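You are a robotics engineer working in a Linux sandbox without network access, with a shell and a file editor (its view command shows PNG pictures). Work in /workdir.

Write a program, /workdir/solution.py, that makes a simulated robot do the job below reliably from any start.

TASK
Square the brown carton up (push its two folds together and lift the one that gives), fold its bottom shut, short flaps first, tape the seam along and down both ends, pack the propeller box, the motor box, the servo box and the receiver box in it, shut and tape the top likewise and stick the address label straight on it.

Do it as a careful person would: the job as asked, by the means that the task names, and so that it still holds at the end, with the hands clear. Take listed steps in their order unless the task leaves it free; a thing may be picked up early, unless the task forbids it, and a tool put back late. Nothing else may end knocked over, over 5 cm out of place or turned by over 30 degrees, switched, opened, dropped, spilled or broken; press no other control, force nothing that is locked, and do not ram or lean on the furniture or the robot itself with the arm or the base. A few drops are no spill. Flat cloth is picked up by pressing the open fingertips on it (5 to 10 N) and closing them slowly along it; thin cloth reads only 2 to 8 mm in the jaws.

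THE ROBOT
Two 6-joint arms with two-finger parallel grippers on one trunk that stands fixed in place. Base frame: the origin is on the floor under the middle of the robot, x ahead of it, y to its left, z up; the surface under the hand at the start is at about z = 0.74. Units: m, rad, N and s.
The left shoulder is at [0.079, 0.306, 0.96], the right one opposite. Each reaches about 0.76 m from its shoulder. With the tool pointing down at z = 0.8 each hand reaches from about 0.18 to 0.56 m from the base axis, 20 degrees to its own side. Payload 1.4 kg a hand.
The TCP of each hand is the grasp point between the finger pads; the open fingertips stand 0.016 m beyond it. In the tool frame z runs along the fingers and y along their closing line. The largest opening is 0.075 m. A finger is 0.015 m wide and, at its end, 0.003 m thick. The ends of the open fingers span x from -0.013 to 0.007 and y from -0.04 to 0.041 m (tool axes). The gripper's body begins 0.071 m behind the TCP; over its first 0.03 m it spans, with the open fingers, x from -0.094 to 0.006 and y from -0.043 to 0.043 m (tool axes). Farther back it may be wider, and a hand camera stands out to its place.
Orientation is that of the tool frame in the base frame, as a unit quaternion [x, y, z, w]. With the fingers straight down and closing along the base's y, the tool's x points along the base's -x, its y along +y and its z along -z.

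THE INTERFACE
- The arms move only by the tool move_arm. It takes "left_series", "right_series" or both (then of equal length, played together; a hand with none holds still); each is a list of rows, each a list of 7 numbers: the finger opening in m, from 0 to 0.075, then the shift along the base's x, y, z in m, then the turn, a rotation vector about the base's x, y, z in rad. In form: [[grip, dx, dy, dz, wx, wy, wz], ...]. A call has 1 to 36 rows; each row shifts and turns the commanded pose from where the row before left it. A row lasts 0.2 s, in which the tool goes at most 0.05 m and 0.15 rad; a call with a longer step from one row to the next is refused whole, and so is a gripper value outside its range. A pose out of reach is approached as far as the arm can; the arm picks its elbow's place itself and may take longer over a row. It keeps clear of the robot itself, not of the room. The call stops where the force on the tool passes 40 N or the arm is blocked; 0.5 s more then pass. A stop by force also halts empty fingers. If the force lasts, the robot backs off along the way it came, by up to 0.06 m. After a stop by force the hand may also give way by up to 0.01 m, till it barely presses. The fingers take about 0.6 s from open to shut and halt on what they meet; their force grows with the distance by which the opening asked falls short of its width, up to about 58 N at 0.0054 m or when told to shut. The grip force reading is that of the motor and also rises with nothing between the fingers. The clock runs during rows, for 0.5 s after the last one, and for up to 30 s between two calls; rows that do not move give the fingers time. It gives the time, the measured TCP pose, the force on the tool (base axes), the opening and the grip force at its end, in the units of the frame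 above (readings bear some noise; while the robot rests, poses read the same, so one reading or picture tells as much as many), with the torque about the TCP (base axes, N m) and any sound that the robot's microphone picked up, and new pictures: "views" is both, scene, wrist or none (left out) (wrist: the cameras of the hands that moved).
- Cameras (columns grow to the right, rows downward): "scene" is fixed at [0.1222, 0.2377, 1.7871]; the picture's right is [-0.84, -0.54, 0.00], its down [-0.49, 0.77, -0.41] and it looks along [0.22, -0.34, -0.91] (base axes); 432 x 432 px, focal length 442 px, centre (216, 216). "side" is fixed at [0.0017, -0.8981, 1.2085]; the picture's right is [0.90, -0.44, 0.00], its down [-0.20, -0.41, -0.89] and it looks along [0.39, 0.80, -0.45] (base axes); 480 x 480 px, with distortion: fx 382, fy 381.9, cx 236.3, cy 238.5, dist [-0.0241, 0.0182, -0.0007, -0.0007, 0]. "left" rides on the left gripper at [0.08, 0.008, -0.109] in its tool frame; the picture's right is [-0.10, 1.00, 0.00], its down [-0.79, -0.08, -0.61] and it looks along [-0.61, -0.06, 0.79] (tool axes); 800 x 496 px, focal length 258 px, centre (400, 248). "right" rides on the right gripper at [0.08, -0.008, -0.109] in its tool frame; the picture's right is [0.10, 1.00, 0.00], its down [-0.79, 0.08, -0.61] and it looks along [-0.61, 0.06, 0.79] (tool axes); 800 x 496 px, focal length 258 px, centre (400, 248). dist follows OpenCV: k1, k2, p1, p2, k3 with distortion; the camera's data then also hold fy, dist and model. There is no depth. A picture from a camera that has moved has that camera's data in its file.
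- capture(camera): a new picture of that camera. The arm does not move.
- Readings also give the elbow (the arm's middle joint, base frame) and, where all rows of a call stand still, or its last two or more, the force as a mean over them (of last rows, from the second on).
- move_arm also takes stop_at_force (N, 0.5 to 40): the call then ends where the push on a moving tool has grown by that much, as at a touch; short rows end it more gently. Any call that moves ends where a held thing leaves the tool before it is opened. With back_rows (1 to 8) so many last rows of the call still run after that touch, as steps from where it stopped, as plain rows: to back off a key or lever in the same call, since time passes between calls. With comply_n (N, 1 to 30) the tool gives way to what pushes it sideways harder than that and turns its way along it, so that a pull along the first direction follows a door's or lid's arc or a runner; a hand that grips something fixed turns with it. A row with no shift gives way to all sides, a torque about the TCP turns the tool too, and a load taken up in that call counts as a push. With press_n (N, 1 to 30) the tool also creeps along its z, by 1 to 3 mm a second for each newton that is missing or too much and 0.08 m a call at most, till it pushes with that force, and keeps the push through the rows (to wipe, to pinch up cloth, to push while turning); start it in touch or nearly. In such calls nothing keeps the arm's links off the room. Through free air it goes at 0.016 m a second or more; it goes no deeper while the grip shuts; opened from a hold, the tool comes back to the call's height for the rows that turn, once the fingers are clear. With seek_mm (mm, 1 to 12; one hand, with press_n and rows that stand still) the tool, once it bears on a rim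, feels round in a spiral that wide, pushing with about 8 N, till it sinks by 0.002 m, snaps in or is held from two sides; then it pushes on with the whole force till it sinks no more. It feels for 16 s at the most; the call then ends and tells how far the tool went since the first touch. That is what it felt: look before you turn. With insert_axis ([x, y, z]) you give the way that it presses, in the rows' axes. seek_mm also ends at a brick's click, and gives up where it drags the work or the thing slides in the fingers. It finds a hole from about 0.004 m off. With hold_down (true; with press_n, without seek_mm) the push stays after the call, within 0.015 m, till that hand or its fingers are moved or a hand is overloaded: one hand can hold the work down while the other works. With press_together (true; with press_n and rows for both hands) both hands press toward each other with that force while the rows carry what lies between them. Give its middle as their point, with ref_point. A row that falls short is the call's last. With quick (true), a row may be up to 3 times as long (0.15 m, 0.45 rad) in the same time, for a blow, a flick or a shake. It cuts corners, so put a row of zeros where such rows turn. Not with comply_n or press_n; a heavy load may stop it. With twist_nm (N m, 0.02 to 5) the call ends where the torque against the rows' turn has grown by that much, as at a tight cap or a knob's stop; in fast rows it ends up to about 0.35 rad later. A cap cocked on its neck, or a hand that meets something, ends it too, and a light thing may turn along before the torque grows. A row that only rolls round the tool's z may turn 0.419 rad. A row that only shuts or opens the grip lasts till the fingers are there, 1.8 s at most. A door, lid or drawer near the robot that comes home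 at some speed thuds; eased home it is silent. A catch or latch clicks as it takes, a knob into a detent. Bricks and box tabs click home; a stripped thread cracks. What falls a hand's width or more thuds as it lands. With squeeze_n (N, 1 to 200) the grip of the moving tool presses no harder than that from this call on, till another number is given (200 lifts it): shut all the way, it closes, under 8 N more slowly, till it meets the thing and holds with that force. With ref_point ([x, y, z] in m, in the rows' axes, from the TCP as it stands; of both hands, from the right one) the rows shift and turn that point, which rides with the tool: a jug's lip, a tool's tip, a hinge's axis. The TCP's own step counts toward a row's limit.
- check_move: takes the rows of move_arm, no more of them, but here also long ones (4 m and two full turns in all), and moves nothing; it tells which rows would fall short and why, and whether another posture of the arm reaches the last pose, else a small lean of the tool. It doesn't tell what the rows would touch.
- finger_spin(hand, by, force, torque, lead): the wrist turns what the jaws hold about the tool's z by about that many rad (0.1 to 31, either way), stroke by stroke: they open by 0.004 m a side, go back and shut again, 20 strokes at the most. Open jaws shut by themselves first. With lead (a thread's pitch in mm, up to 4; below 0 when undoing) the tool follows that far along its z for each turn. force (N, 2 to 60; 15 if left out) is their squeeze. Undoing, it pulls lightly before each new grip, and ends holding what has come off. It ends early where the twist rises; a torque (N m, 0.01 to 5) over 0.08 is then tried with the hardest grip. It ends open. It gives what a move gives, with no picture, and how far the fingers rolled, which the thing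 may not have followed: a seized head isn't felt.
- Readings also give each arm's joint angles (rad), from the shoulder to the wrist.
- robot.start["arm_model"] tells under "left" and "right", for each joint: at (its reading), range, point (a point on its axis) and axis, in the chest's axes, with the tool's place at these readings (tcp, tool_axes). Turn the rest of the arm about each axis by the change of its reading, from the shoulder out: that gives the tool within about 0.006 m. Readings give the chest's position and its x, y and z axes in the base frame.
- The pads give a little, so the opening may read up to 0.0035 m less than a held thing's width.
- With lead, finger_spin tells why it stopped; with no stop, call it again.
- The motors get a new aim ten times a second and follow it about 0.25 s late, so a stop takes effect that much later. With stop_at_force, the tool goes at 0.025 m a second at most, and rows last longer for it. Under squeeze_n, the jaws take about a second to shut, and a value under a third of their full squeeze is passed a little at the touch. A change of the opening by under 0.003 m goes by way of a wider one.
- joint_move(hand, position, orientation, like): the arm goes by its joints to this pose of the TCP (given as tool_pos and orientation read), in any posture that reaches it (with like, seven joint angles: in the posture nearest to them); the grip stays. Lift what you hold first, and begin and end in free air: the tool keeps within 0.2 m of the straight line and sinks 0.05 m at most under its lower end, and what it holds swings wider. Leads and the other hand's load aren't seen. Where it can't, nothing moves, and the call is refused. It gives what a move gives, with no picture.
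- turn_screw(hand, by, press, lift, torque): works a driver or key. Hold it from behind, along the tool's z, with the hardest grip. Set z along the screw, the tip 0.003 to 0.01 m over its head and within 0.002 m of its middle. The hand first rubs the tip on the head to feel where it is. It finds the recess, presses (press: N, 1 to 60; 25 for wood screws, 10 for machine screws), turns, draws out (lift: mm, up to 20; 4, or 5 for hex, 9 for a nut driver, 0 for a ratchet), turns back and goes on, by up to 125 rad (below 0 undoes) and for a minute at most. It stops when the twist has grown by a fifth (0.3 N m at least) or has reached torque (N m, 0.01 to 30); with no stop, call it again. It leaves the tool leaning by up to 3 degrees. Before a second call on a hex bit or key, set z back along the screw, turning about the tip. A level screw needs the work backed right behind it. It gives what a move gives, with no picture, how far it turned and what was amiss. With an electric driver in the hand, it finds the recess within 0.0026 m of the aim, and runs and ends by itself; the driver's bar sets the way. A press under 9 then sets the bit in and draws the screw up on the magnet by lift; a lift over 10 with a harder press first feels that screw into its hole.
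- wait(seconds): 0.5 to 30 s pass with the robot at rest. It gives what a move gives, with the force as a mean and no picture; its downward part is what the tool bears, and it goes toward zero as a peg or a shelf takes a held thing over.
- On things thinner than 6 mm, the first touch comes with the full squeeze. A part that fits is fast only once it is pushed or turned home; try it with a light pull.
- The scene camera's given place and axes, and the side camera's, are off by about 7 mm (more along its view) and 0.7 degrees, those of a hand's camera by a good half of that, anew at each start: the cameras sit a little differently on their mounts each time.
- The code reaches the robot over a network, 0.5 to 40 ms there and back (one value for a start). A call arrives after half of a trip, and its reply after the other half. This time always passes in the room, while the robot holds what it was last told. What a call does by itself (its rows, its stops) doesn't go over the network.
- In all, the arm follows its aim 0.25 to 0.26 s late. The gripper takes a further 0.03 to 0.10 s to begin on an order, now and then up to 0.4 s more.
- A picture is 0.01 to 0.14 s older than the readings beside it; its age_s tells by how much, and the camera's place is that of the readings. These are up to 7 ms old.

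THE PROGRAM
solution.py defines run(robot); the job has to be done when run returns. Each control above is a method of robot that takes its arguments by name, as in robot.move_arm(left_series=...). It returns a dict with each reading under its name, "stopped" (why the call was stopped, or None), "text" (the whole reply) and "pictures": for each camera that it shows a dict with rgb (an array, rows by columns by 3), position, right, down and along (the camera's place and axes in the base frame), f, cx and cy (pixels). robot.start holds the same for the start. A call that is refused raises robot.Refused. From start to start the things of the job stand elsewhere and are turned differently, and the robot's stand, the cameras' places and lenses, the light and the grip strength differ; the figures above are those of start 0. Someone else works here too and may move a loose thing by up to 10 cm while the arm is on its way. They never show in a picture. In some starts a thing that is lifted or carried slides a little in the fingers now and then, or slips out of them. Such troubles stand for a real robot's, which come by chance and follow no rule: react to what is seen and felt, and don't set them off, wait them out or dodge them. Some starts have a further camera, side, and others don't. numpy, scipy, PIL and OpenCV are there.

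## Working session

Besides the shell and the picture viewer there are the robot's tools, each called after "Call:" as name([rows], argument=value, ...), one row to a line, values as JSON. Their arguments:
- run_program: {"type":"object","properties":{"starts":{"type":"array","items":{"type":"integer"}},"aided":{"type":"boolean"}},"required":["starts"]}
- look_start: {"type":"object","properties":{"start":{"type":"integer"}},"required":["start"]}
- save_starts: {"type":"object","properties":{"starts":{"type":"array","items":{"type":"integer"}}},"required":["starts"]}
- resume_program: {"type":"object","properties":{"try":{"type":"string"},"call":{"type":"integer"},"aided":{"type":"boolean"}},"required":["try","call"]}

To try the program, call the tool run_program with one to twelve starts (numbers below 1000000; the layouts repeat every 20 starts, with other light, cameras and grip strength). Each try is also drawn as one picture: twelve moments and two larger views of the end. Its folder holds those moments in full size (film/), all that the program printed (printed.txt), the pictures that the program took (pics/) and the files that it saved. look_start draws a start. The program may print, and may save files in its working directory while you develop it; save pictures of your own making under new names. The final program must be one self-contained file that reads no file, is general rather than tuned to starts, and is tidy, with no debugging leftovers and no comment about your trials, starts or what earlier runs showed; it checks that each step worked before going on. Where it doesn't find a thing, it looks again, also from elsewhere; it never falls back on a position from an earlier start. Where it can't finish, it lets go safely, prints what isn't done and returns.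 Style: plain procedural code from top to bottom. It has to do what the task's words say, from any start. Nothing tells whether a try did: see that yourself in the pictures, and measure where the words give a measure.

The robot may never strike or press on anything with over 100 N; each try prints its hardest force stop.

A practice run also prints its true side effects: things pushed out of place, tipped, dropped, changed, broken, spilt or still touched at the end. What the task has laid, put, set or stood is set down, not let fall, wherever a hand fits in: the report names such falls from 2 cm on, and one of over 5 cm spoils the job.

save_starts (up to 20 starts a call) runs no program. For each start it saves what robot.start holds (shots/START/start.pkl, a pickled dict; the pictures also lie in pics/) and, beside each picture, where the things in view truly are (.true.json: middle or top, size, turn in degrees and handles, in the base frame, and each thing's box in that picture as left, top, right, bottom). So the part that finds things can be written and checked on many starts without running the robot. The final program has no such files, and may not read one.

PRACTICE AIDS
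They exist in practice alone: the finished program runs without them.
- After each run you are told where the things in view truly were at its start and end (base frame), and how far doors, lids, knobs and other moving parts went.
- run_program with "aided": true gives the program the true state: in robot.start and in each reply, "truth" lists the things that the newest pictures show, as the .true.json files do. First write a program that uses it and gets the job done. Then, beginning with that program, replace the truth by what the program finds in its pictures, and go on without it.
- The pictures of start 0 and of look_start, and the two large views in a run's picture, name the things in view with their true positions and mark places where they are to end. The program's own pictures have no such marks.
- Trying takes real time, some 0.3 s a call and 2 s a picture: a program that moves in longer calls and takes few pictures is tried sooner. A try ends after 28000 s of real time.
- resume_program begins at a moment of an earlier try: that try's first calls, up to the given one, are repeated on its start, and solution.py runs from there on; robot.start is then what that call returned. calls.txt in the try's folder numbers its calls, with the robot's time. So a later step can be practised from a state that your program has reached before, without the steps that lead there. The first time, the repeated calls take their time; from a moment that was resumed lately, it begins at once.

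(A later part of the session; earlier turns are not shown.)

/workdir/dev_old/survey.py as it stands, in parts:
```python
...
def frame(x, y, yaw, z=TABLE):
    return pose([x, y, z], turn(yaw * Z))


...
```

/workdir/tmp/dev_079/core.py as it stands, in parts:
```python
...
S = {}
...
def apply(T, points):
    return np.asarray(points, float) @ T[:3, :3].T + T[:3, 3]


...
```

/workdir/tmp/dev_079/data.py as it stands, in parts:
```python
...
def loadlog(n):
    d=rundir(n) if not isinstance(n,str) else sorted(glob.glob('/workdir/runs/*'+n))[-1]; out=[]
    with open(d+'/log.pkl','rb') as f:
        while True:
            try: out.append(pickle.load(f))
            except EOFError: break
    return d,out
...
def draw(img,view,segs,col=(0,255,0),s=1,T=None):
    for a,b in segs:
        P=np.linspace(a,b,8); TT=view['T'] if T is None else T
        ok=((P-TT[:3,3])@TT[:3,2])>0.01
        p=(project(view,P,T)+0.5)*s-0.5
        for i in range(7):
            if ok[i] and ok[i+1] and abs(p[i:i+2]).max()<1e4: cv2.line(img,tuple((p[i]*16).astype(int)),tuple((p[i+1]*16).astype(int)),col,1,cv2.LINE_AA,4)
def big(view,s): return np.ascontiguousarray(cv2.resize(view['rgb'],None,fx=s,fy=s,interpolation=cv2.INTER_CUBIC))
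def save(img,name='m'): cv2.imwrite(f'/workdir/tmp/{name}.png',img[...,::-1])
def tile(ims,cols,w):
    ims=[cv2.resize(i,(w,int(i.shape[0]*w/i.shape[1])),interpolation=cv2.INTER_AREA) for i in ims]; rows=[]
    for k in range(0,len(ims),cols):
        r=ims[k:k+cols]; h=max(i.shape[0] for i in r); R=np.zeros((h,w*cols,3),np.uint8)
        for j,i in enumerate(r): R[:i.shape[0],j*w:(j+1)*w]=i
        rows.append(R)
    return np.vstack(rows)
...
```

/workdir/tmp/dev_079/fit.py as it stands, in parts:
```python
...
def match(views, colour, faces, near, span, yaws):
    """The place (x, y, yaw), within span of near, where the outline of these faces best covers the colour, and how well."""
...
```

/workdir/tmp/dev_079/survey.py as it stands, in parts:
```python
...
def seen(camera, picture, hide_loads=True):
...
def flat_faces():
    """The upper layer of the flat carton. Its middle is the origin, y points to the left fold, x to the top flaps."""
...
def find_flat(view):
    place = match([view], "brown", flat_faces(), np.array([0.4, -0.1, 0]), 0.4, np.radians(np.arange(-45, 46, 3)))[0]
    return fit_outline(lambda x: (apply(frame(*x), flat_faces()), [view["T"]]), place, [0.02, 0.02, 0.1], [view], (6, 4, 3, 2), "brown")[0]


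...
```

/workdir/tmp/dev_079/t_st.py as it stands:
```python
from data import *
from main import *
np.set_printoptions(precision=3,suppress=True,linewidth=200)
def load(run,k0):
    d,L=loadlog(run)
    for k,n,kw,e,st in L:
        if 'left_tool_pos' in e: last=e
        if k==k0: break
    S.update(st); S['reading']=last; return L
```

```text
truly, parts that move: brown carton left wall turns from 90 (shut) to 0 (open) degrees: 2 at the start, 2 to 135 on the way, 87.9 at the end; brown carton front bottom flap turns from 90 (shut) to 0 (open) degrees: 0 at the start, -1 to 90.3 on the way, 90 at the end; brown carton left bottom flap turns from 90 (shut) to 0 (open) degrees: 0 at the start, -20.8 to 150.8 on the way, 89.8 at the end; brown carton back wall turns from 90 (shut) to 0 (open) degrees: 178 at the start, 45 to 178 on the way, 92.1 at the end; brown carton left top flap turns from 90 (shut) to 0 (open) degrees: 0 at the start, 0 to 95.7 on the way, 89.9 at the end; brown carton front top flap turns from 90 (shut) to 0 (open) degrees: 0 at the start, -1.5 to 90.3 on the way, 90.2 at the end; brown carton back bottom flap turns from 90 (shut) to 0 (open) degrees: 0 at the start, 0 to 90.3 on the way, 90 at the end; brown carton back top flap turns from 90 (shut) to 0 (open) degrees: 0 at the start, -0.9 to 90.3 on the way, 89.8 at the end
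call 41 trouble: the pictures of the flat carton do not agree @ survey<look_round
end: call 846 t 1502.2 wall 1706 mid 0.396 -0.171 0.052 yaw -65 tilt 90 BB=90 BT=90 FB=90 FT=90 LT=90 LW=88 RT=90

start 168: the program ran to its end; ended at 1348 s after 774 calls; force stops 0; side effects: none; picture: runs/079_start168/film.png
truly, at the start (base frame, m): brown carton middle [0.351, -0.056, 0.742], turned -99.0 degrees; propeller box middle [0.506, -0.287, 0.757], turned 75.0 degrees; brown carton inside top [0.307, -0.05, 0.828], turned -99.0 degrees; motor box middle [0.358, 0.148, 0.76], turned 3.0 degrees; servo box middle [0.315, 0.269, 0.758], turned -63.0 degrees; receiver box middle [0.422, 0.234, 0.753], turned 88.0 degrees; address label middle [0.544, 0.153, 0.815], turned -71.0 degrees; brown carton left wall middle [0.356, -0.022, 0.749], turned to 2.0 degrees (shut 90.0, open 0.0); brown carton front bottom flap middle [0.258, -0.042, 0.742], turned to 0.0 degrees (shut 90.0, open 0.0); brown carton left bottom flap middle [0.267, -0.008, 0.749], turned to 0.0 degrees (shut 90.0, open 0.0); brown carton back wall middle [0.325, -0.224, 0.752], turned to 178.0 degrees (shut 90.0, open 0.0); brown carton back bottom flap middle [0.232, -0.21, 0.752], turned to 0.0 degrees (shut 90.0, open 0.0); brown carton front top flap middle [0.444, -0.07, 0.742], turned to 0.0 degrees (shut 90.0, open 0.0); brown carton left top flap middle [0.445, -0.035, 0.749], turned to 0.0 degrees (shut 90.0, open 0.0); brown carton back top flap middle [0.418, -0.238, 0.752], turned to 0.0 degrees (shut 90.0, open 0.0); label feeder middle [0.568, 0.162, 0.777], turned -71.0 degrees
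truly, at the end (base frame, m): brown carton middle [0.473, -0.105, 0.792], turned -65.0 degrees; address label middle [0.436, -0.123, 0.845], turned -157.0 degrees; red tape gun middle [0.378, -0.43, 0.769], turned 29.0 degrees; brown carton right top flap middle [0.428, -0.217, 0.839], turned to 89.9 degrees (shut 90.0, open 0.0); brown carton right wall middle [0.448, -0.255, 0.792], turned to 87.8 degrees (shut 90.0, open 0.0); brown carton back wall middle [0.319, -0.186, 0.792], turned to 92.2 degrees (shut 90.0, open 0.0); brown carton back top flap middle [0.358, -0.167, 0.843], turned to 90.0 degrees (shut 90.0, open 0.0); washing basket middle [0.394, -0.802, 0.775], turned 167.0 degrees; folded t-shirt middle [0.013, -0.777, 0.769], turned 169.0 degrees; brown carton front top flap middle [0.434, -0.124, 0.843], turned to 90.2 degrees (shut 90.0, open 0.0); folded t-shirt middle [0.022, -0.782, 0.749], turned 166.0 degrees; label feeder middle [0.568, 0.162, 0.777], turned -71.0 degrees
truly, parts that move: brown carton left wall turns from 90 (shut) to 0 (open) degrees: 2 at the start, 2 to 135 on the way, 87.8 at the end; brown carton front bottom flap turns from 90 (shut) to 0 (open) degrees: 0 at the start, 0 to 90.3 on the way, 90 at the end; brown carton left bottom flap turns from 90 (shut) to 0 (open) degrees: 0 at the start, -20.5 to 150.7 on the way, 89.8 at the end; brown carton back wall turns from 90 (shut) to 0 (open) degrees: 178 at the start, 45 to 178 on the way, 92.2 at the end; brown carton back bottom flap turns from 90 (shut) to 0 (open) degrees: 0 at the start, 0 to 90.3 on the way, 90 at the end; brown carton front top flap turns from 90 (shut) to 0 (open) degrees: 0 at the start, -1.5 to 90.3 on the way, 90.2 at the end; brown carton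 left top flap turns from 90 (shut) to 0 (open) degrees: 0 at the start, 0 to 97 on the way, 89.9 at the end; brown carton back top flap turns from 90 (shut) to 0 (open) degrees: 0 at the start, -0.3 to 90.3 on the way, 90 at the end
end: call 774 t 1346.0 wall 1545 mid 0.396 -0.145 0.052 yaw -65 tilt 90 BT=90 FB=90 FT=90 LT=90 LW=88 RT=90

start 171: the program ran to its end; ended at 1424 s after 831 calls; force stops 0; side effects: none; picture: runs/079_start171/film.png
truly, at the start (base frame, m): brown carton middle [0.333, -0.047, 0.742], turned -107.0 degrees; propeller box middle [0.477, -0.165, 0.757], turned -105.0 degrees; brown carton inside top [0.29, -0.034, 0.828], turned -107.0 degrees; motor box middle [0.233, 0.183, 0.76], turned -108.0 degrees; servo box middle [0.314, 0.253, 0.758], turned 67.0 degrees; receiver box middle [0.345, 0.146, 0.753], turned 84.0 degrees; address label middle [0.514, 0.22, 0.815], turned -121.0 degrees; brown carton left bottom flap middle [0.257, 0.013, 0.749], turned to 0.0 degrees (shut 90.0, open 0.0); brown carton front bottom flap middle [0.243, -0.019, 0.742], turned to 0.0 degrees (shut 90.0, open 0.0); brown carton left wall middle [0.343, -0.014, 0.749], turned to 2.0 degrees (shut 90.0, open 0.0); brown carton back bottom flap middle [0.193, -0.182, 0.752], turned to 0.0 degrees (shut 90.0, open 0.0); brown carton back wall middle [0.283, -0.209, 0.752], turned to 178.0 degrees (shut 90.0, open 0.0); brown carton left top flap middle [0.429, -0.04, 0.749], turned to 0.0 degrees (shut 90.0, open 0.0); brown carton front top flap middle [0.422, -0.075, 0.742], turned to 0.0 degrees (shut 90.0, open 0.0); brown carton back top flap middle [0.372, -0.237, 0.752], turned to 0.0 degrees (shut 90.0, open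 0.0); label feeder middle [0.537, 0.206, 0.777], turned -121.0 degrees
truly, at the end (base frame, m): brown carton middle [0.463, -0.109, 0.792], turned -65.0 degrees; address label middle [0.425, -0.13, 0.845], turned -155.0 degrees; red tape gun middle [0.308, -0.436, 0.769], turned 20.0 degrees; brown carton right top flap middle [0.418, -0.221, 0.839], turned to 90.0 degrees (shut 90.0, open 0.0); brown carton right wall middle [0.438, -0.26, 0.792], turned to 87.7 degrees (shut 90.0, open 0.0); brown carton back top flap middle [0.348, -0.171, 0.843], turned to 89.9 degrees (shut 90.0, open 0.0); brown carton back wall middle [0.309, -0.189, 0.792], turned to 92.3 degrees (shut 90.0, open 0.0); washing basket middle [0.344, -0.802, 0.775], turned 167.0 degrees; label feeder middle [0.537, 0.206, 0.777], turned -121.0 degrees; brown carton front top flap middle [0.424, -0.128, 0.843], turned to 90.3 degrees (shut 90.0, open 0.0); brown carton left top flap middle [0.354, -0.077, 0.839], turned to 90.0 degrees (shut 90.0, open 0.0)
truly, parts that move: brown carton left bottom flap turns from 90 (shut) to 0 (open) degrees: 0 at the start, -20.7 to 151.1 on the way, 89.8 at the end; brown carton front bottom flap turns from 90 (shut) to 0 (open) degrees: 0 at the start, -1.5 to 90.3 on the way, 90 at the end; brown carton left wall turns from 90 (shut) to 0 (open) degrees: 2 at the start, 2 to 135 on the way, 87.7 at the end; brown carton back bottom flap turns from 90 (shut) to 0 (open) degrees: 0 at the start, -0.8 to 90.3 on the way, 90 at the end; brown carton back wall turns from 90 (shut) to 0 (open) degrees: 178 at the start, 45 to 178 on the way, 92.3 at the end; brown carton left top flap turns from 90 (shut) to 0 (open) degrees: 0 at the start, 0 to 95.3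 on the way, 90 at the end; brown carton front top flap turns from 90 (shut) to 0 (open) degrees: 0 at the start, -1.5 to 90.3 on the way, 90.3 at the end; brown carton back top flap turns from 90 (shut) to 0 (open) degrees: 0 at the start, -0.8 to 90.3 on the way, 89.9 at the end
end: call 831 t 1422.9 wall 1650 mid 0.386 -0.149 0.052 yaw -65 tilt 90 BT=90 FB=90 FT=90 LT=90 LW=88 RT=90

start 172: the program ran to its end; ended at 1332 s after 756 calls; force stops 0; side effects: none; picture: runs/079_start172/film.png
truly, at the start (base frame, m): brown carton middle [0.476, -0.1, 0.742], turned -102.0 degrees; propeller box middle [0.627, -0.215, 0.757], turned -105.0 degrees; brown carton inside top [0.432, -0.091, 0.828], turned -102.0 degrees; motor box middle [0.357, 0.08, 0.76], turned 92.0 degrees; servo box middle [0.416, 0.255, 0.758], turned -114.0 degrees; receiver box middle [0.467, 0.091, 0.753], turned -169.0 degrees; address label middle [0.618, 0.109, 0.815], turned -80.0 degrees; brown carton front bottom flap middle [0.384, -0.082, 0.742], turned to 0.0 degrees (shut 90.0, open 0.0); brown carton back bottom flap middle [0.35, -0.248, 0.752], turned to 0.0 degrees (shut 90.0, open 0.0); brown carton left bottom flap middle [0.395, -0.048, 0.749], turned to 0.0 degrees (shut 90.0, open 0.0); brown carton back wall middle [0.442, -0.267, 0.752], turned to 178.0 degrees (shut 90.0, open 0.0); brown carton left wall middle [0.483, -0.066, 0.749], turned to 2.0 degrees (shut 90.0, open 0.0); brown carton front top flap middle [0.568, -0.119, 0.742], turned to 0.0 degrees (shut 90.0, open 0.0); brown carton back top flap middle [0.534, -0.286, 0.752], turned to 0.0 degrees (shut 90.0, open 0.0); brown carton left top flap middle [0.571, -0.084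, 0.749], turned to 0.0 degrees (shut 90.0, open 0.0); label feeder middle [0.644, 0.113, 0.777], turned -80.0 degrees
truly, at the end (base frame, m): brown carton middle [0.486, -0.128, 0.792], turned -64.0 degrees; address label middle [0.447, -0.151, 0.845], turned -155.0 degrees; red tape gun middle [0.31, -0.545, 0.769], turned 10.0 degrees; brown carton right top flap middle [0.443, -0.24, 0.839], turned to 90.0 degrees (shut 90.0, open 0.0); brown carton right wall middle [0.463, -0.278, 0.792], turned to 87.7 degrees (shut 90.0, open 0.0); brown carton back wall middle [0.333, -0.21, 0.792], turned to 92.3 degrees (shut 90.0, open 0.0); brown carton back top flap middle [0.372, -0.191, 0.843], turned to 89.9 degrees (shut 90.0, open 0.0); folded t-shirt middle [0.113, -0.827, 0.769], turned 169.0 degrees; brown carton front top flap middle [0.447, -0.147, 0.843], turned to 90.3 degrees (shut 90.0, open 0.0); folded t-shirt middle [0.122, -0.832, 0.749], turned 166.0 degrees; brown carton left top flap middle [0.376, -0.098, 0.839], turned to 90.0 degrees (shut 90.0, open 0.0)
truly, parts that move: brown carton front bottom flap turns from 90 (shut) to 0 (open) degrees: 0 at the start, -1.5 to 90.3 on the way, 90 at the end; brown carton back bottom flap turns from 90 (shut) to 0 (open) degrees: 0 at the start, -0.9 to 90.3 on the way, 90 at the end; brown carton left bottom flap turns from 90 (shut) to 0 (open) degrees: 0 at the start, -22 to 151.6 on the way, 89.8 at the end; brown carton back wall turns from 90 (shut) to 0 (open) degrees: 178 at the start, 45 to 178 on the way, 92.3 at the end; brown carton left wall turns from 90 (shut) to 0 (open) degrees: 2 at the start, 2 to 135 on the way, 87.7 at the end; brown carton front top flap turns from 90 (shut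) to 0 (open) degrees: 0 at the start, -1.4 to 90.3 on the way, 90.3 at the end; brown carton back top flap turns from 90 (shut) to 0 (open) degrees: 0 at the start, -0.4 to 90.3 on the way, 89.9 at the end; brown carton left top flap turns from 90 (shut) to 0 (open) degrees: 0 at the start, 0 to 98.8 on the way, 90 at the end
end: call 756 t 1330.9 wall 1531 mid 0.409 -0.169 0.052 yaw -64 tilt 90 BT=90 FB=90 FT=90 LT=90 LW=88 RT=90

start 173: the program ran to its end; ended at 1392 s after 783 calls; force stops 0; side effects: none; picture: runs/079_start173/film.png
truly, at the start (base frame, m): brown carton middle [0.367, -0.099, 0.742], turned -108.0 degrees; propeller box middle [0.525, -0.266, 0.757], turned -105.0 degrees; brown carton inside top [0.324, -0.085, 0.828], turned -108.0 degrees; motor box middle [0.359, 0.139, 0.76], turned 70.0 degrees; servo box middle [0.478, 0.086, 0.758], turned 69.0 degrees; receiver box middle [0.364, 0.245, 0.753], turned 127.0 degrees; address label middle [0.597, 0.176, 0.815], turned -113.0 degrees; brown carton left bottom flap middle [0.292, -0.038, 0.749], turned to 0.0 degrees (shut 90.0, open 0.0); brown carton front bottom flap middle [0.277, -0.07, 0.742], turned to 0.0 degrees (shut 90.0, open 0.0); brown carton left wall middle [0.377, -0.066, 0.749], turned to 2.0 degrees (shut 90.0, open 0.0); brown carton back wall middle [0.314, -0.261, 0.752], turned to 178.0 degrees (shut 90.0, open 0.0); brown carton back bottom flap middle [0.225, -0.231, 0.752], turned to 0.0 degrees (shut 90.0, open 0.0); brown carton left top flap middle [0.463, -0.094, 0.749], turned to 0.0 degrees (shut 90.0, open 0.0); brown carton front top flap middle [0.456, -0.128, 0.742], turned to 0.0 degrees (shut 90.0, open 0.0);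 brown carton right bottom flap middle [0.217, -0.266, 0.745], turned to -0.0 degrees (shut 90.0, open 0.0); brown carton back top flap middle [0.403, -0.29, 0.752], turned to 0.0 degrees (shut 90.0, open 0.0)
truly, at the end (base frame, m): brown carton middle [0.466, -0.129, 0.792], turned -65.0 degrees; address label middle [0.426, -0.151, 0.845], turned -156.0 degrees; red tape gun middle [0.288, -0.562, 0.769], turned 0.0 degrees; brown carton right top flap middle [0.421, -0.24, 0.839], turned to 90.0 degrees (shut 90.0, open 0.0); brown carton right wall middle [0.44, -0.279, 0.792], turned to 87.8 degrees (shut 90.0, open 0.0); brown carton back top flap middle [0.351, -0.189, 0.843], turned to 89.9 degrees (shut 90.0, open 0.0); brown carton back wall middle [0.312, -0.207, 0.792], turned to 92.2 degrees (shut 90.0, open 0.0); brown carton back bottom flap middle [0.351, -0.189, 0.742], turned to 90.0 degrees (shut 90.0, open 0.0); brown carton front top flap middle [0.427, -0.147, 0.843], turned to 90.3 degrees (shut 90.0, open 0.0); folded t-shirt middle [0.063, -0.827, 0.769], turned 169.0 degrees; brown carton left top flap middle [0.357, -0.096, 0.839], turned to 90.0 degrees (shut 90.0, open 0.0); folded t-shirt middle [0.072, -0.832, 0.749], turned 166.0 degrees; brown carton front bottom flap middle [0.427, -0.147, 0.742], turned to 90.0 degrees (shut 90.0, open 0.0)
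truly, parts that move: brown carton left bottom flap turns from 90 (shut) to 0 (open) degrees: 0 at the start, -21.7 to 150.8 on the way, 89.7 at the end; brown carton front bottom flap turns from 90 (shut) to 0 (open) degrees: 0 at the start, -1.5 to 90.3 on the way, 90 at the end; brown carton left wall turns from 90 (shut) to 0 (open) degrees: 2 at the start, 2 to 135 on the way, 87.8 at the end; brown carton back wall turns from 90 (shut) to 0 (open) degrees: 178 at the start, 45 to 178 on the way, 92.2 at the end; brown carton back bottom flap turns from 90 (shut) to 0 (open) degrees: 0 at the start, -0.6 to 90.3 on the way, 90 at the end; brown carton left top flap turns from 90 (shut) to 0 (open) degrees: 0 at the start, 0 to 97.7 on the way, 90 at the end; brown carton front top flap turns from 90 (shut) to 0 (open) degrees: 0 at the start, -1.3 to 90.3 on the way, 90.3 at the end; brown carton right bottom flap turns from 90 (shut) to 0 (open) degrees: -0 at the start, -1.3 to 149.6 on the way, 89.8 at the end
end: call 783 t 1390.3 wall 1608 mid 0.389 -0.168 0.052 yaw -65 tilt 90 BT=90 FB=90 FT=90 LT=90 LW=88 RT=90

start 176: the program ran to its end; ended at 1539 s after 855 calls; force stops 0; side effects: none; picture: runs/079_start176/film.png
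truly, at the start (base frame, m): brown carton middle [0.261, -0.147, 0.742], turned -93.0 degrees; propeller box middle [0.445, -0.3, 0.757], turned -107.0 degrees; brown carton inside top [0.216, -0.145, 0.828], turned -93.0 degrees; motor box middle [0.278, 0.066, 0.76], turned -82.0 degrees; servo box middle [0.362, 0.098, 0.758], turned -107.0 degrees; receiver box middle [0.272, 0.171, 0.753], turned -18.0 degrees; address label middle [0.519, 0.094, 0.815], turned -107.0 degrees; brown carton back top flap middle [0.347, -0.321, 0.752], turned to 0.0 degrees (shut 90.0, open 0.0); brown carton back wall middle [0.253, -0.316, 0.752], turned to 178.0 degrees (shut 90.0, open 0.0); brown carton right top flap middle [0.342, -0.355, 0.745], turned to -0.0 degrees (shut 90.0, open 0.0); brown carton right wall middle [0.252, -0.352, 0.745], turned to 2.0 degrees (shut 90.0, open 0.0); brown carton front top flap middle [0.355, -0.151, 0.742], turned to 0.0 degrees (shut 90.0, open 0.0); brown carton left top flap middle [0.352, -0.116, 0.749], turned to 0.0 degrees (shut 90.0, open 0.0); brown carton back bottom flap middle [0.159, -0.312, 0.752], turned to 0.0 degrees (shut 90.0, open 0.0); brown carton left wall middle [0.262, -0.112, 0.749], turned to 2.0 degrees (shut 90.0, open 0.0); brown carton right bottom flap middle [0.162, -0.347, 0.745], turned to -0.0 degrees (shut 90.0, open 0.0)
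truly, at the end (base frame, m): brown carton middle [0.463, -0.118, 0.792], turned -57.0 degrees; address label middle [0.424, -0.138, 0.845], turned -146.0 degrees; red tape gun middle [0.378, -0.62, 0.769], turned 36.0 degrees; brown carton right top flap middle [0.432, -0.229, 0.839], turned to 90.0 degrees (shut 90.0, open 0.0); brown carton back wall middle [0.315, -0.209, 0.792], turned to 88.9 degrees (shut 90.0, open 0.0); brown carton back top flap middle [0.351, -0.186, 0.843], turned to 90.0 degrees (shut 90.0, open 0.0); brown carton right wall middle [0.455, -0.266, 0.792], turned to 91.1 degrees (shut 90.0, open 0.0); brown carton front top flap middle [0.427, -0.142, 0.843], turned to 90.2 degrees (shut 90.0, open 0.0); brown carton left top flap middle [0.346, -0.098, 0.839], turned to 90.0 degrees (shut 90.0, open 0.0)
truly, parts that move: brown carton back top flap turns from 90 (shut) to 0 (open) degrees: 0 at the start, -0.2 to 90.3 on the way, 90 at the end; brown carton back wall turns from 90 (shut) to 0 (open) degrees: 178 at the start, 45 to 178 on the way, 88.9 at the end; brown carton right top flap turns from 90 (shut) to 0 (open) degrees: -0 at the start, -0 to 130.6 on the way, 90 at the end; brown carton right wall turns from 90 (shut) to 0 (open) degrees: 2 at the start, 2 to 135 on the way, 91.1 at the end; brown carton front top flap turns from 90 (shut) to 0 (open) degrees: 0 at the start, -1.5 to 90.3 on the way, 90.2 at the end; brown carton left top flap turns from 90 (shut) to 0 (open) degrees: 0 at the start, 0 to 92.4 on the way, 90 at the end; brown carton back bottom flap turns from 90 (shut) to 0 (open) degrees: 0 at the start, -1 to 90.3 on the way, 90 at the end; brown carton left wall turns from 90 (shut) to 0 (open) degrees: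 2 at the start, 2 to 135 on the way, 91.1 at the end
call 276 trouble: the gun has slid in the jaws @ check_grip<tape_on<tape_seam
call 301 trouble: something lies where the gun is to go @ put<put_away<let_go
call 321 trouble: stopped in row 32 (right hand): the held thing left the tool; the commanded pose is now th @ travel<hover<put
call 377 trouble: stopped in row 9 (right hand): the held thing left the tool; the commanded pose is now the @ travel<tape_on<tape_seam
end: call 855 t 1537.1 wall 1736 mid 0.389 -0.163 0.052 yaw -57 tilt 90 BT=90 FT=90 LT=90 LW=91 RT=90

start 179: the program ran to its end; ended at 1333 s after 714 calls; force stops 0; side effects: none; picture: runs/079_start179/film.png
truly, at the start (base frame, m): brown carton middle [0.401, -0.138, 0.742], turned -103.0 degrees; propeller box middle [0.577, -0.265, 0.757], turned -105.0 degrees; brown carton inside top [0.357, -0.129, 0.828], turned -103.0 degrees; motor box middle [0.328, 0.049, 0.76], turned -144.0 degrees; servo box middle [0.328, 0.205, 0.758], turned -128.0 degrees; receiver box middle [0.494, 0.19, 0.753], turned 86.0 degrees; address label middle [0.581, 0.093, 0.815], turned -103.0 degrees; brown carton back bottom flap middle [0.272, -0.284, 0.752], turned to 0.0 degrees (shut 90.0, open 0.0); brown carton back wall middle [0.364, -0.304, 0.752], turned to 178.0 degrees (shut 90.0, open 0.0); brown carton front bottom flap middle [0.309, -0.118, 0.742], turned to 0.0 degrees (shut 90.0, open 0.0); brown carton left bottom flap middle [0.321, -0.084, 0.749], turned to 0.0 degrees (shut 90.0, open 0.0); brown carton left wall middle [0.409, -0.104, 0.749], turned to 2.0 degrees (shut 90.0, open 0.0); brown carton right bottom flap middle [0.268, -0.319, 0.745], turned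 to -0.0 degrees (shut 90.0, open 0.0); brown carton right wall middle [0.356, -0.339, 0.745], turned to 2.0 degrees (shut 90.0, open 0.0); brown carton back top flap middle [0.455, -0.325, 0.752], turned to 0.0 degrees (shut 90.0, open 0.0); brown carton front top flap middle [0.493, -0.159, 0.742], turned to 0.0 degrees (shut 90.0, open 0.0)
truly, at the end (base frame, m): brown carton middle [0.46, -0.123, 0.792], turned -62.0 degrees; address label middle [0.42, -0.147, 0.845], turned -152.0 degrees; red tape gun middle [0.376, -0.562, 0.769], turned 18.0 degrees; brown carton right top flap middle [0.42, -0.236, 0.839], turned to 90.0 degrees (shut 90.0, open 0.0); brown carton right wall middle [0.441, -0.274, 0.792], turned to 87.9 degrees (shut 90.0, open 0.0); brown carton back wall middle [0.309, -0.209, 0.792], turned to 92.1 degrees (shut 90.0, open 0.0); brown carton back top flap middle [0.347, -0.189, 0.843], turned to 89.9 degrees (shut 90.0, open 0.0); brown carton front top flap middle [0.422, -0.143, 0.843], turned to 90.3 degrees (shut 90.0, open 0.0); brown carton left top flap middle [0.349, -0.096, 0.839], turned to 90.0 degrees (shut 90.0, open 0.0)
truly, parts that move: brown carton back bottom flap turns from 90 (shut) to 0 (open) degrees: 0 at the start, -0.8 to 90.3 on the way, 90.1 at the end; brown carton back wall turns from 90 (shut) to 0 (open) degrees: 178 at the start, 45 to 178 on the way, 92.1 at the end; brown carton front bottom flap turns from 90 (shut) to 0 (open) degrees: 0 at the start, -1.5 to 90.3 on the way, 90 at the end; brown carton left bottom flap turns from 90 (shut) to 0 (open) degrees: 0 at the start, -21.9 to 149.8 on the way, 89.8 at the end; brown carton left wall turns from 90 (shut) to 0 (open) degrees: 2 at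 the start, 2 to 135 on the way, 87.9 at the end; brown carton right bottom flap turns from 90 (shut) to 0 (open) degrees: -0 at the start, -1.3 to 149.1 on the way, 89.8 at the end; brown carton right wall turns from 90 (shut) to 0 (open) degrees: 2 at the start, 2 to 135 on the way, 87.9 at the end; brown carton back top flap turns from 90 (shut) to 0 (open) degrees: 0 at the start, 0 to 90.3 on the way, 89.9 at the end
end: call 714 t 1330.8 wall 1565 mid 0.385 -0.166 0.052 yaw -62 tilt 90 BT=90 FT=90 LT=90 LW=88 RT=90
```

```bash
cd /workdir/dev; ./G 079_start164 | grep survey | cut -c1-260; ./G 079_start167 | grep survey | cut -c1-260; grep -h "> survey" ../runs/079*/log.txt | cut -c1-200; ./G 079_start161 672 712 | cut -c1-200
```

```text
39  > survey [ 0.296 -0.222 -0.142] [0.453 2.948 0.955 4.698 4.282 2.005 3.077 1.074 1.174 1.109 1.913 0.875 1.044 2.068 1.494 0.768] 0.0065
39  > TROUBLE the pictures of the flat carton do not agree @ survey<look_round<attempt
90  > survey [ 0.298 -0.221 -0.135] [0.426 1.865 0.928 1.207 0.812 1.163 3.85  1.455 2.536 1.065 1.294 1.164 1.083 0.736 0.724 1.299] 0.0065
90  > TROUBLE the pictures of the flat carton do not agree @ survey<look_round<attempt
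140  > survey [ 0.297 -0.222 -0.136] [0.437 2.142 2.205 2.494 3.165 2.008 1.082 1.092 2.488 1.643 1.023 1.374 0.962] 0.0064
140  > TROUBLE the pictures of the flat carton do not agree @ survey<look_round<attempt
39  > survey [ 0.332 -0.173 -0.218] [0.354 1.131 1.329 0.937 1.097 1.756 0.899 0.831 0.673 1.636 1.115 0.816 0.983 1.175 0.896 1.182 1.49 ] 0.006
39  > TROUBLE the pictures of the flat carton do not agree @ survey<look_round<attempt
90  > survey [ 0.332 -0.173 -0.216] [0.344 1.039 0.869 0.664 0.96  0.44  2.573 0.722 1.89  1.012 0.786 0.536 1.109 1.108 0.833 0.85  0.969] 0.006
  > survey [ 0.332 -0.271 -0.224] [0.326 1.21  0.935 1.004 1.646 1.403 1.325 1.605 0.962 2.243 0.74  0.684 0.823 1.14  0.816 0.795] 0.0003
  > survey [ 0.334 -0.066 -0.224] [0.226 1.604 2.893 1.576 1.646 2.089 1.987 1.804 1.282 0.453 1.412 0.594 1.59  1.719 1.854 1.362 2.175] 0.0003
  > survey [ 0.296 -0.222 -0.142] [0.453 2.948 0.955 4.698 4.282 2.005 3.077 1.074 1.174 1.109 1.913 0.875 1.044 2.068 1.494 0.768] 0.0065
  > survey [ 0.298 -0.221 -0.135] [0.426 1.865 0.928 1.207 0.812 1.163 3.85  1.455 2.536 1.065 1.294 1.164 1.083 0.736 0.724 1.299] 0.0065
  > survey [ 0.297 -0.222 -0.136] [0.437 2.142 2.205 2.494 3.165 2.008 1.082 1.092 2.488 1.643 1.023 1.374 0.962] 0.0064
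  > survey [ 0.335 -0.199 -0.009] [0.455 2.566 1.184 1.134 0.893 1.075 0.988 2.228 1.676 0.693 1.208 0.787 0.789 1.189 0.774 0.859 1.713] 0.0005
  > survey [ 0.45  -0.175 -0.157] [0.209 1.944 1.14  1.268 1.379 2.677 1.505 0.69  1.303 1.5   1.059 1.26  0.818 2.897 1.195 2.8   0.809] 0.0002
  > survey [ 0.332 -0.173 -0.218] [0.354 1.131 1.329 0.937 1.097 1.756 0.899 0.831 0.673 1.636 1.115 0.816 0.983 1.175 0.896 1.182 1.49 ] 0.006
  > survey [ 0.332 -0.173 -0.216] [0.344 1.039 0.869 0.664 0.96  0.44  2.573 0.722 1.89  1.012 0.786 0.536 1.109 1.108 0.833 0.85  0.969] 0.006
  > survey [ 0.34  -0.14  -0.142] [0.187 1.221 0.495 2.258 0.931 1.79  1.398 1.767 2.089 1.221 1.816 2.511 1.966 0.642 1.32  2.004 1.464] 0.0
  > survey [ 0.306 -0.132 -0.3  ] [0.354 1.045 0.732 0.915 0.477 2.314 1.246 1.184 0.607 0.888 0.632 0.918 0.898 1.158 0.706 0.768 0.694] 0.0003
  > survey [ 0.459 -0.181 -0.203] [0.222 0.597 2.129 1.817 0.983 2.818 1.08  2.717 2.065 1.718 1.476 0.649 1.43  0.9   0.714 2.953] 0.0001
  > survey [ 0.338 -0.178 -0.311] [0.341 1.375 1.174 2.993 1.741 1.348 2.617 1.235 1.899 1.303 1.303 1.102 1.893 1.43  1.321 1.245 0.725] 0.0001
  > survey [ 0.26  -0.231 -0.034] [0.148 0.845 0.925 0.653 0.711 0.909 0.746 1.099 1.133 1.122 1.039 0.609 0.506 0.359 0.53  1.265 0.504] 0.0
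  > survey [ 0.384 -0.223 -0.219] [0.188 1.269 1.273 1.967 1.506 4.241 1.132 1.195 1.045 1.864 1.253 1.106 1.298 2.233 2.697 2.273 1.055] 0.0003
#672 t=1167 take<fetch R e=-0,3,-1 a=0 F=1,-0,4 g=21.7 
  > shut gun 0.0217
#673 t=1169 take<fetch R e=-1,-1,-4 a=2 F=0,-1,-4 g=22.1 
#674 t=1177 travel<tape_on R e=-0,-2,-10 a=3 F=-1,-0,-2 g=21.7 
  > bare 0
#676 t=1181 travel<hover L e=-7,8,-3 a=3 F=4,-2,0 g=59.7 
#677 t=1182 settle<hover L e=-4,5,1 a=1 F=-2,3,-0 g=59.7 
#678 t=1182 settle<hover L e=-2,3,2 a=1 F=1,1,1 g=59.7 
#679 t=1183 settle<hover L e=-2,2,-1 a=1 F=3,-2,0 g=59.7 
#680 t=1186 press_down<tape_on L e=25,-31,26 a=10 F=2,-0,15 g=59.1 
  > grip [-0.002  0.001 -0.001] 0.1964
Trouble: the gun has slid in the jaws
  > TROUBLE the gun has slid in the jaws @ require<check_grip<tape_on<tape_seam<tape<attempt
  > show trouble mid 0.388 -0.142 0.052 yaw -65 tilt 90 BT=90 FB=90 FT=90 LT=90 LW=88 RB=90 RT=90
#684 t=1187 withdraw<back_off L e=2,-3,5 a=1 F=-2,2,5 g=59.7 
#685 t=1189 withdraw<back_off L e=3,-5,8 a=2 F=-2,1,6 g=74.4 
#686 t=1190 withdraw<back_off L e=2,-1,-1 a=0 F=-0,1,-2 g=74.6 
#687 t=1191 withdraw<back_off R e=-1,2,-5 a=1 F=0,0,-3 g=21.7 
#688 t=1192 withdraw<back_off R e=2,-1,-10 a=2 F=1,0,-6 g=21.7 
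#689 t=1197 travel<park L e=6,2,3 a=1 F=2,-0,0 g=74.6 
#690 t=1202 travel<park R e=5,1,1 a=1 F=0,0,-3 g=21.7 
#691 t=1203 rest<back_off L e=-1,0,-0 a=1 F=3,-0,2 g=74.6 
#692 t=1204 rest<back_off R e=4,1,-0 a=1 F=0,1,-3 g=21.7 
#693 t=1208 travel<see_carton L e=-2,4,-2 a=2 F=-3,1,-2 g=74.6 
#694 t=1213 travel<see_carton R e=-7,5,-7 a=4 F=1,1,-3 g=21.7 
#697 t=1217 travel<park L e=5,0,-1 a=1 F=3,1,1 g=74.6 
#698 t=1221 travel<park R e=-0,2,-1 a=1 F=-3,2,-6 g=21.7 
    guess 0.390 -0.138 yaw 24.5 sh 3 up [49 55 86 87] lo [90 90 90 90]  -> 0.391 -0.141 yaw 24.7 sh 3 up [54 55 87 87] lo [90 90 90 90]  0.91 1.97
  > carton 0.391 -0.141 yaw 24.7 sh 3 up [54 55 87 87] lo [90 90 90 90]  share 0.91 | TRUE mid 0.389 -0.143 0.052 yaw -65 tilt 90 BT=51 FB=90 FT=53 LT=89 LW=88 RB=90 RT=89
#700 t=1231 travel<hover R e=-3,3,-1 a=2 F=-0,1,-2 g=21.7 
#701 t=1232 settle<hover R e=-6,2,-3 a=2 F=0,-0,-2 g=21.7 
#702 t=1232 settle<hover R e=-5,0,-5 a=2 F=-1,-2,-4 g=21.7 
#703 t=1233 settle<hover R e=-5,-0,-5 a=2 F=1,-2,-6 g=21.7 
#704 t=1234 lower<put R e=5,-2,4 a=2 F=-2,-0,1 g=21.7 
#705 t=1235 lower<put R e=6,-3,5 a=2 F=-2,1,3 g=21.7 
#706 t=1235 lower<put R e=7,-3,7 a=3 F=-4,-2,20 g=21.7 
#707 t=1236 lower<put R e=7,-3,5 a=3 F=-3,-1,11 g=21.7 
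Trouble: something lies where the gun is to go
  > TROUBLE something lies where the gun is to go @ require<put<put_away<let_go<attempt
  > show trouble mid 0.389 -0.143 0.052 yaw -65 tilt 90 BB=90 BT=51 FB=90 FT=53 RB=90 RT=89
#710 t=1237 withdraw<back_off L e=0,-1,-0 a=0 F=-1,0,-1 g=74.6 
#711 t=1238 withdraw<back_off L e=1,-1,-1 a=0 F=-2,-0,0 g=74.6 
#712 t=1240 withdraw<back_off L e=4,1,-1 a=1 F=-2,-2,-2 g=74.6 
```

```bash
cd /workdir/dev; ls ../runs/079_start164/*.png | head -24 | xargs -n1 basename | tr '\n' ' '; python3 mont.py 079_start164 6 300 $(ls ../runs/079_start164/p0[0-4]*.png | xargs -n1 basename | sed 's/p0*\([0-9]\+\)_.*/\1/' | awk '$1>0 && $1<=41' | uniq)
```

```text
film.png p000_left.png p000_right.png p000_scene.png p000_side.png p004_scene.png p006_left.png p008_left.png p010_left.png p012_left.png p014_left.png p016_left.png p018_left.png p020_left.png p023_right.png p025_right.png p027_right.png p029_right.png p031_right.png p033_right.png p035_right.png p037_right.png p039_scene.png p040_scene.png (1800, 1086)
```

View /workdir/tmp/m.png

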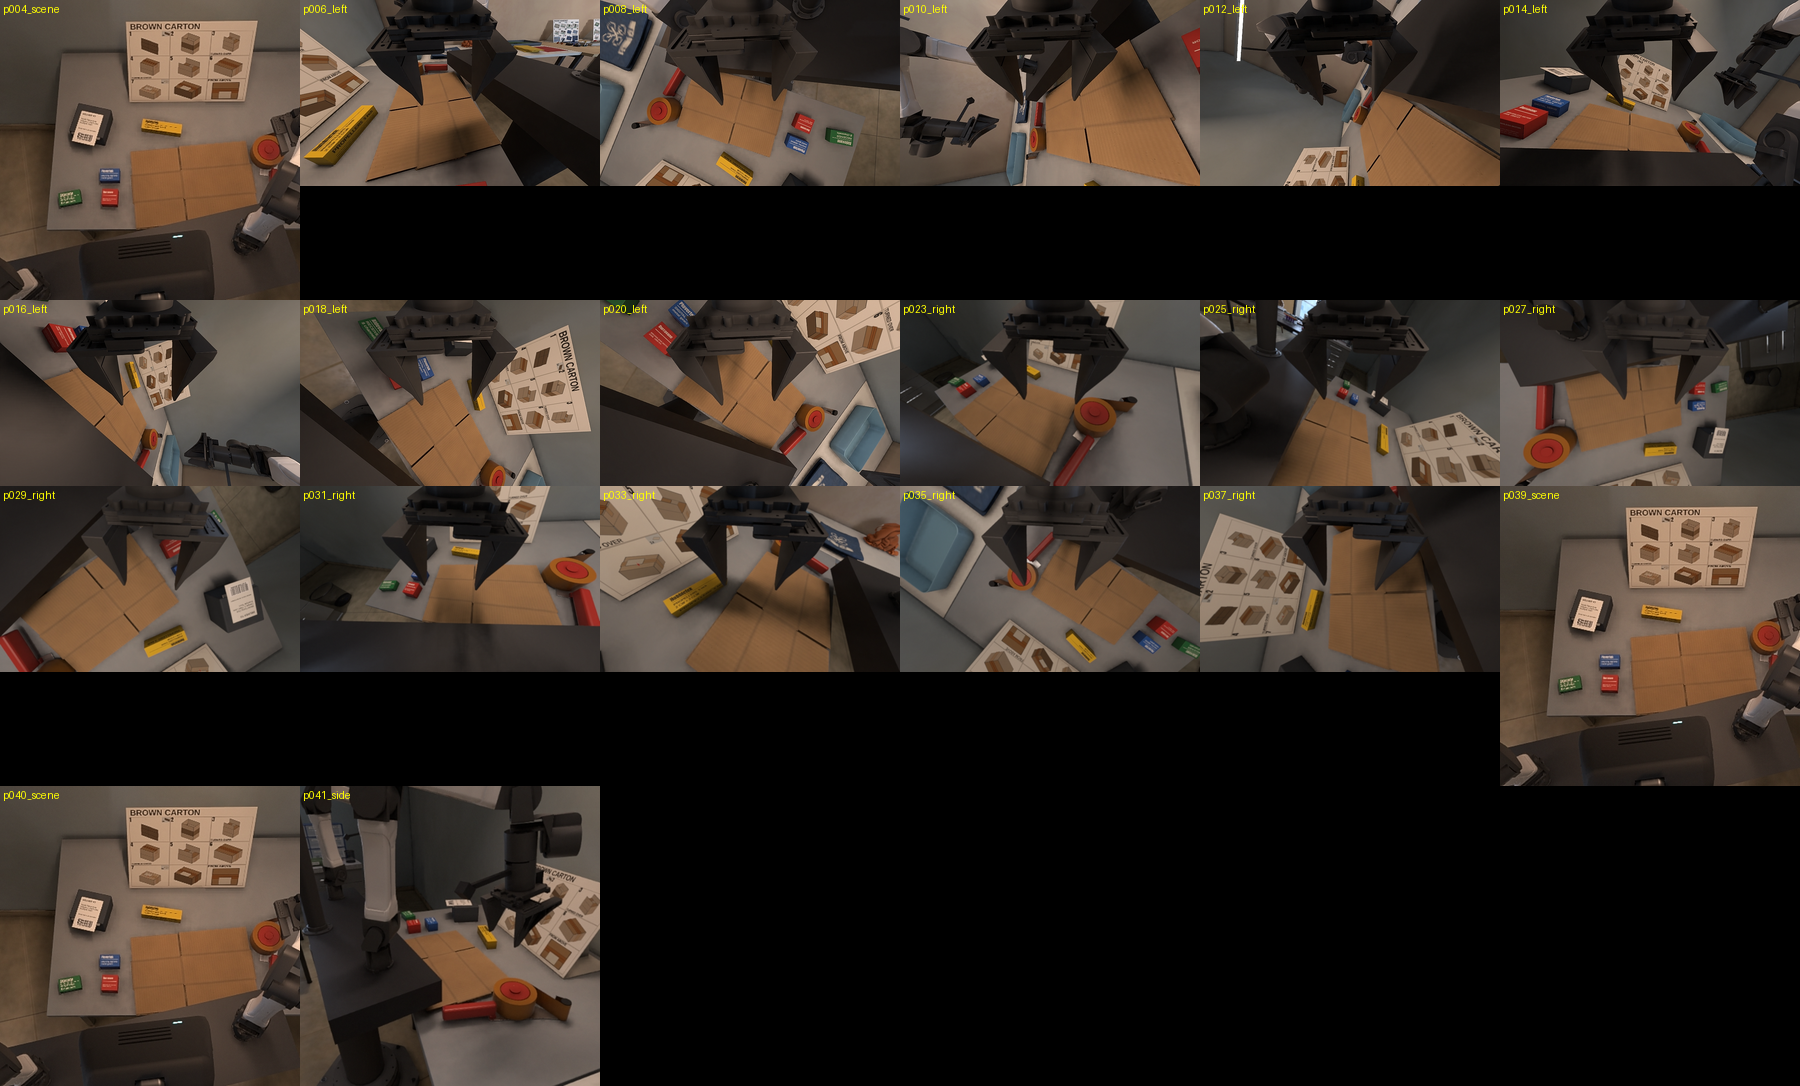

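```bash
cd /workdir/dev; cat data2.py; cat > t_mv.py <<'E'
from t_st import *
import survey as sv
def pic(run,k):
    d,L=loadlog(run)
    for kk,n,kw,e,st in L:
        if 'left_tool_pos' in e: last=e
        if kk==k:
            S.update(st); S['reading']=last; c=list(e['pictures'])[0]
            return seen(c,dict(e['pictures'][c],rgb=cv2.imread(f'{d}/p{k:03d}_{c}.png')[...,::-1].copy()))
if __name__=='__main__':
  ims=[]
  for run in ('079_start164','079_start167'):
    a=pic(run,4); b=pic(run,39)
    for v in (a,dict(b,T=a['T']),dict(b,T=a['T'],hidden=a['hidden']),b):
        m=match([v], "brown", flat_faces(), np.array([0.4, -0.1, 0]), 0.4, np.radians(np.arange(-45, 46, 3)))[0]
        x=find_flat(v); print(m,x)
        im=big(v,2); im[cv2.resize(v['hidden'],None,fx=2,fy=2)>0]//=2
        draw(im,v,[(q[k],q[(k+1)%4]) for q in apply(frame(*x),flat_faces()) for k in range(4)],s=2); 
        if len(ims)%3<3 and v is not b: ims.append(im)
  save(tile(ims,3,600))
E
python3 t_mv.py
```

```text
"""Replay logged pictures as views, with the calibration that the run had at its end (or at that call)."""
from data import *
from survey import *
def replay(run,cams=None,lo=0,hi=10**9,final=False):
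    d,L=loadlog(run); last=None
    for k,name,kw,e,st in L:
        if 'left_tool_pos' in e: last=e
        if not lo<=k<=hi: continue
        for c,p in e['pictures'].items():
            if cams and c not in cams: continue
            im=cv2.imread(f'{d}/p{k:03d}_{c}.png')
            if im is None: continue
            S.update(load={h:NO_LOAD for h in HANDS}); S.update(L[-1][4] if final else st); S['reading']=last
            v=seen(c,dict(p,rgb=im[...,::-1].copy())); v['k']=k; v['truth']={t['name']:t for t in e.get('truth',[])}
            yield v
def start_view(i,c='scene'):
    d,T=shot(i)
    class R: start=d
    begin(R); v=seen(c,d['pictures'][c]); v['truth']=T; return v
def outline(v,faces,s=2,crop=None,col=(0,255,0),img=None):
    img=big(v,s) if img is None else img
    picks,p,n=rim_samples(v,v['T'],faces,v['hidden'],3)
    for q in p: cv2.circle(img,tuple((((q+0.5)*s-0.5)*16).astype(int)),10,col,-1,cv2.LINE_AA,4)
    if crop and len(p):
        lo=np.maximum((p.min(0)-crop)*s,0).astype(int); hi=((p.max(0)+crop)*s).astype(int); img=img[lo[1]:hi[1],lo[0]:hi[0]]
    return img
[ 0.28  -0.22  -0.105] [ 0.281 -0.228 -0.133]
[ 0.28  -0.22  -0.105] [ 0.282 -0.221 -0.13 ]
[ 0.28  -0.22  -0.105] [ 0.281 -0.228 -0.133]
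[ 0.295 -0.22  -0.157] [ 0.296 -0.222 -0.14 ]
[ 0.34  -0.165 -0.209] [ 0.342 -0.162 -0.213]
[ 0.34  -0.165 -0.209] [ 0.34  -0.168 -0.213]
[ 0.34  -0.165 -0.209] [ 0.341 -0.162 -0.213]
[ 0.335 -0.17  -0.209] [ 0.332 -0.173 -0.215]
```

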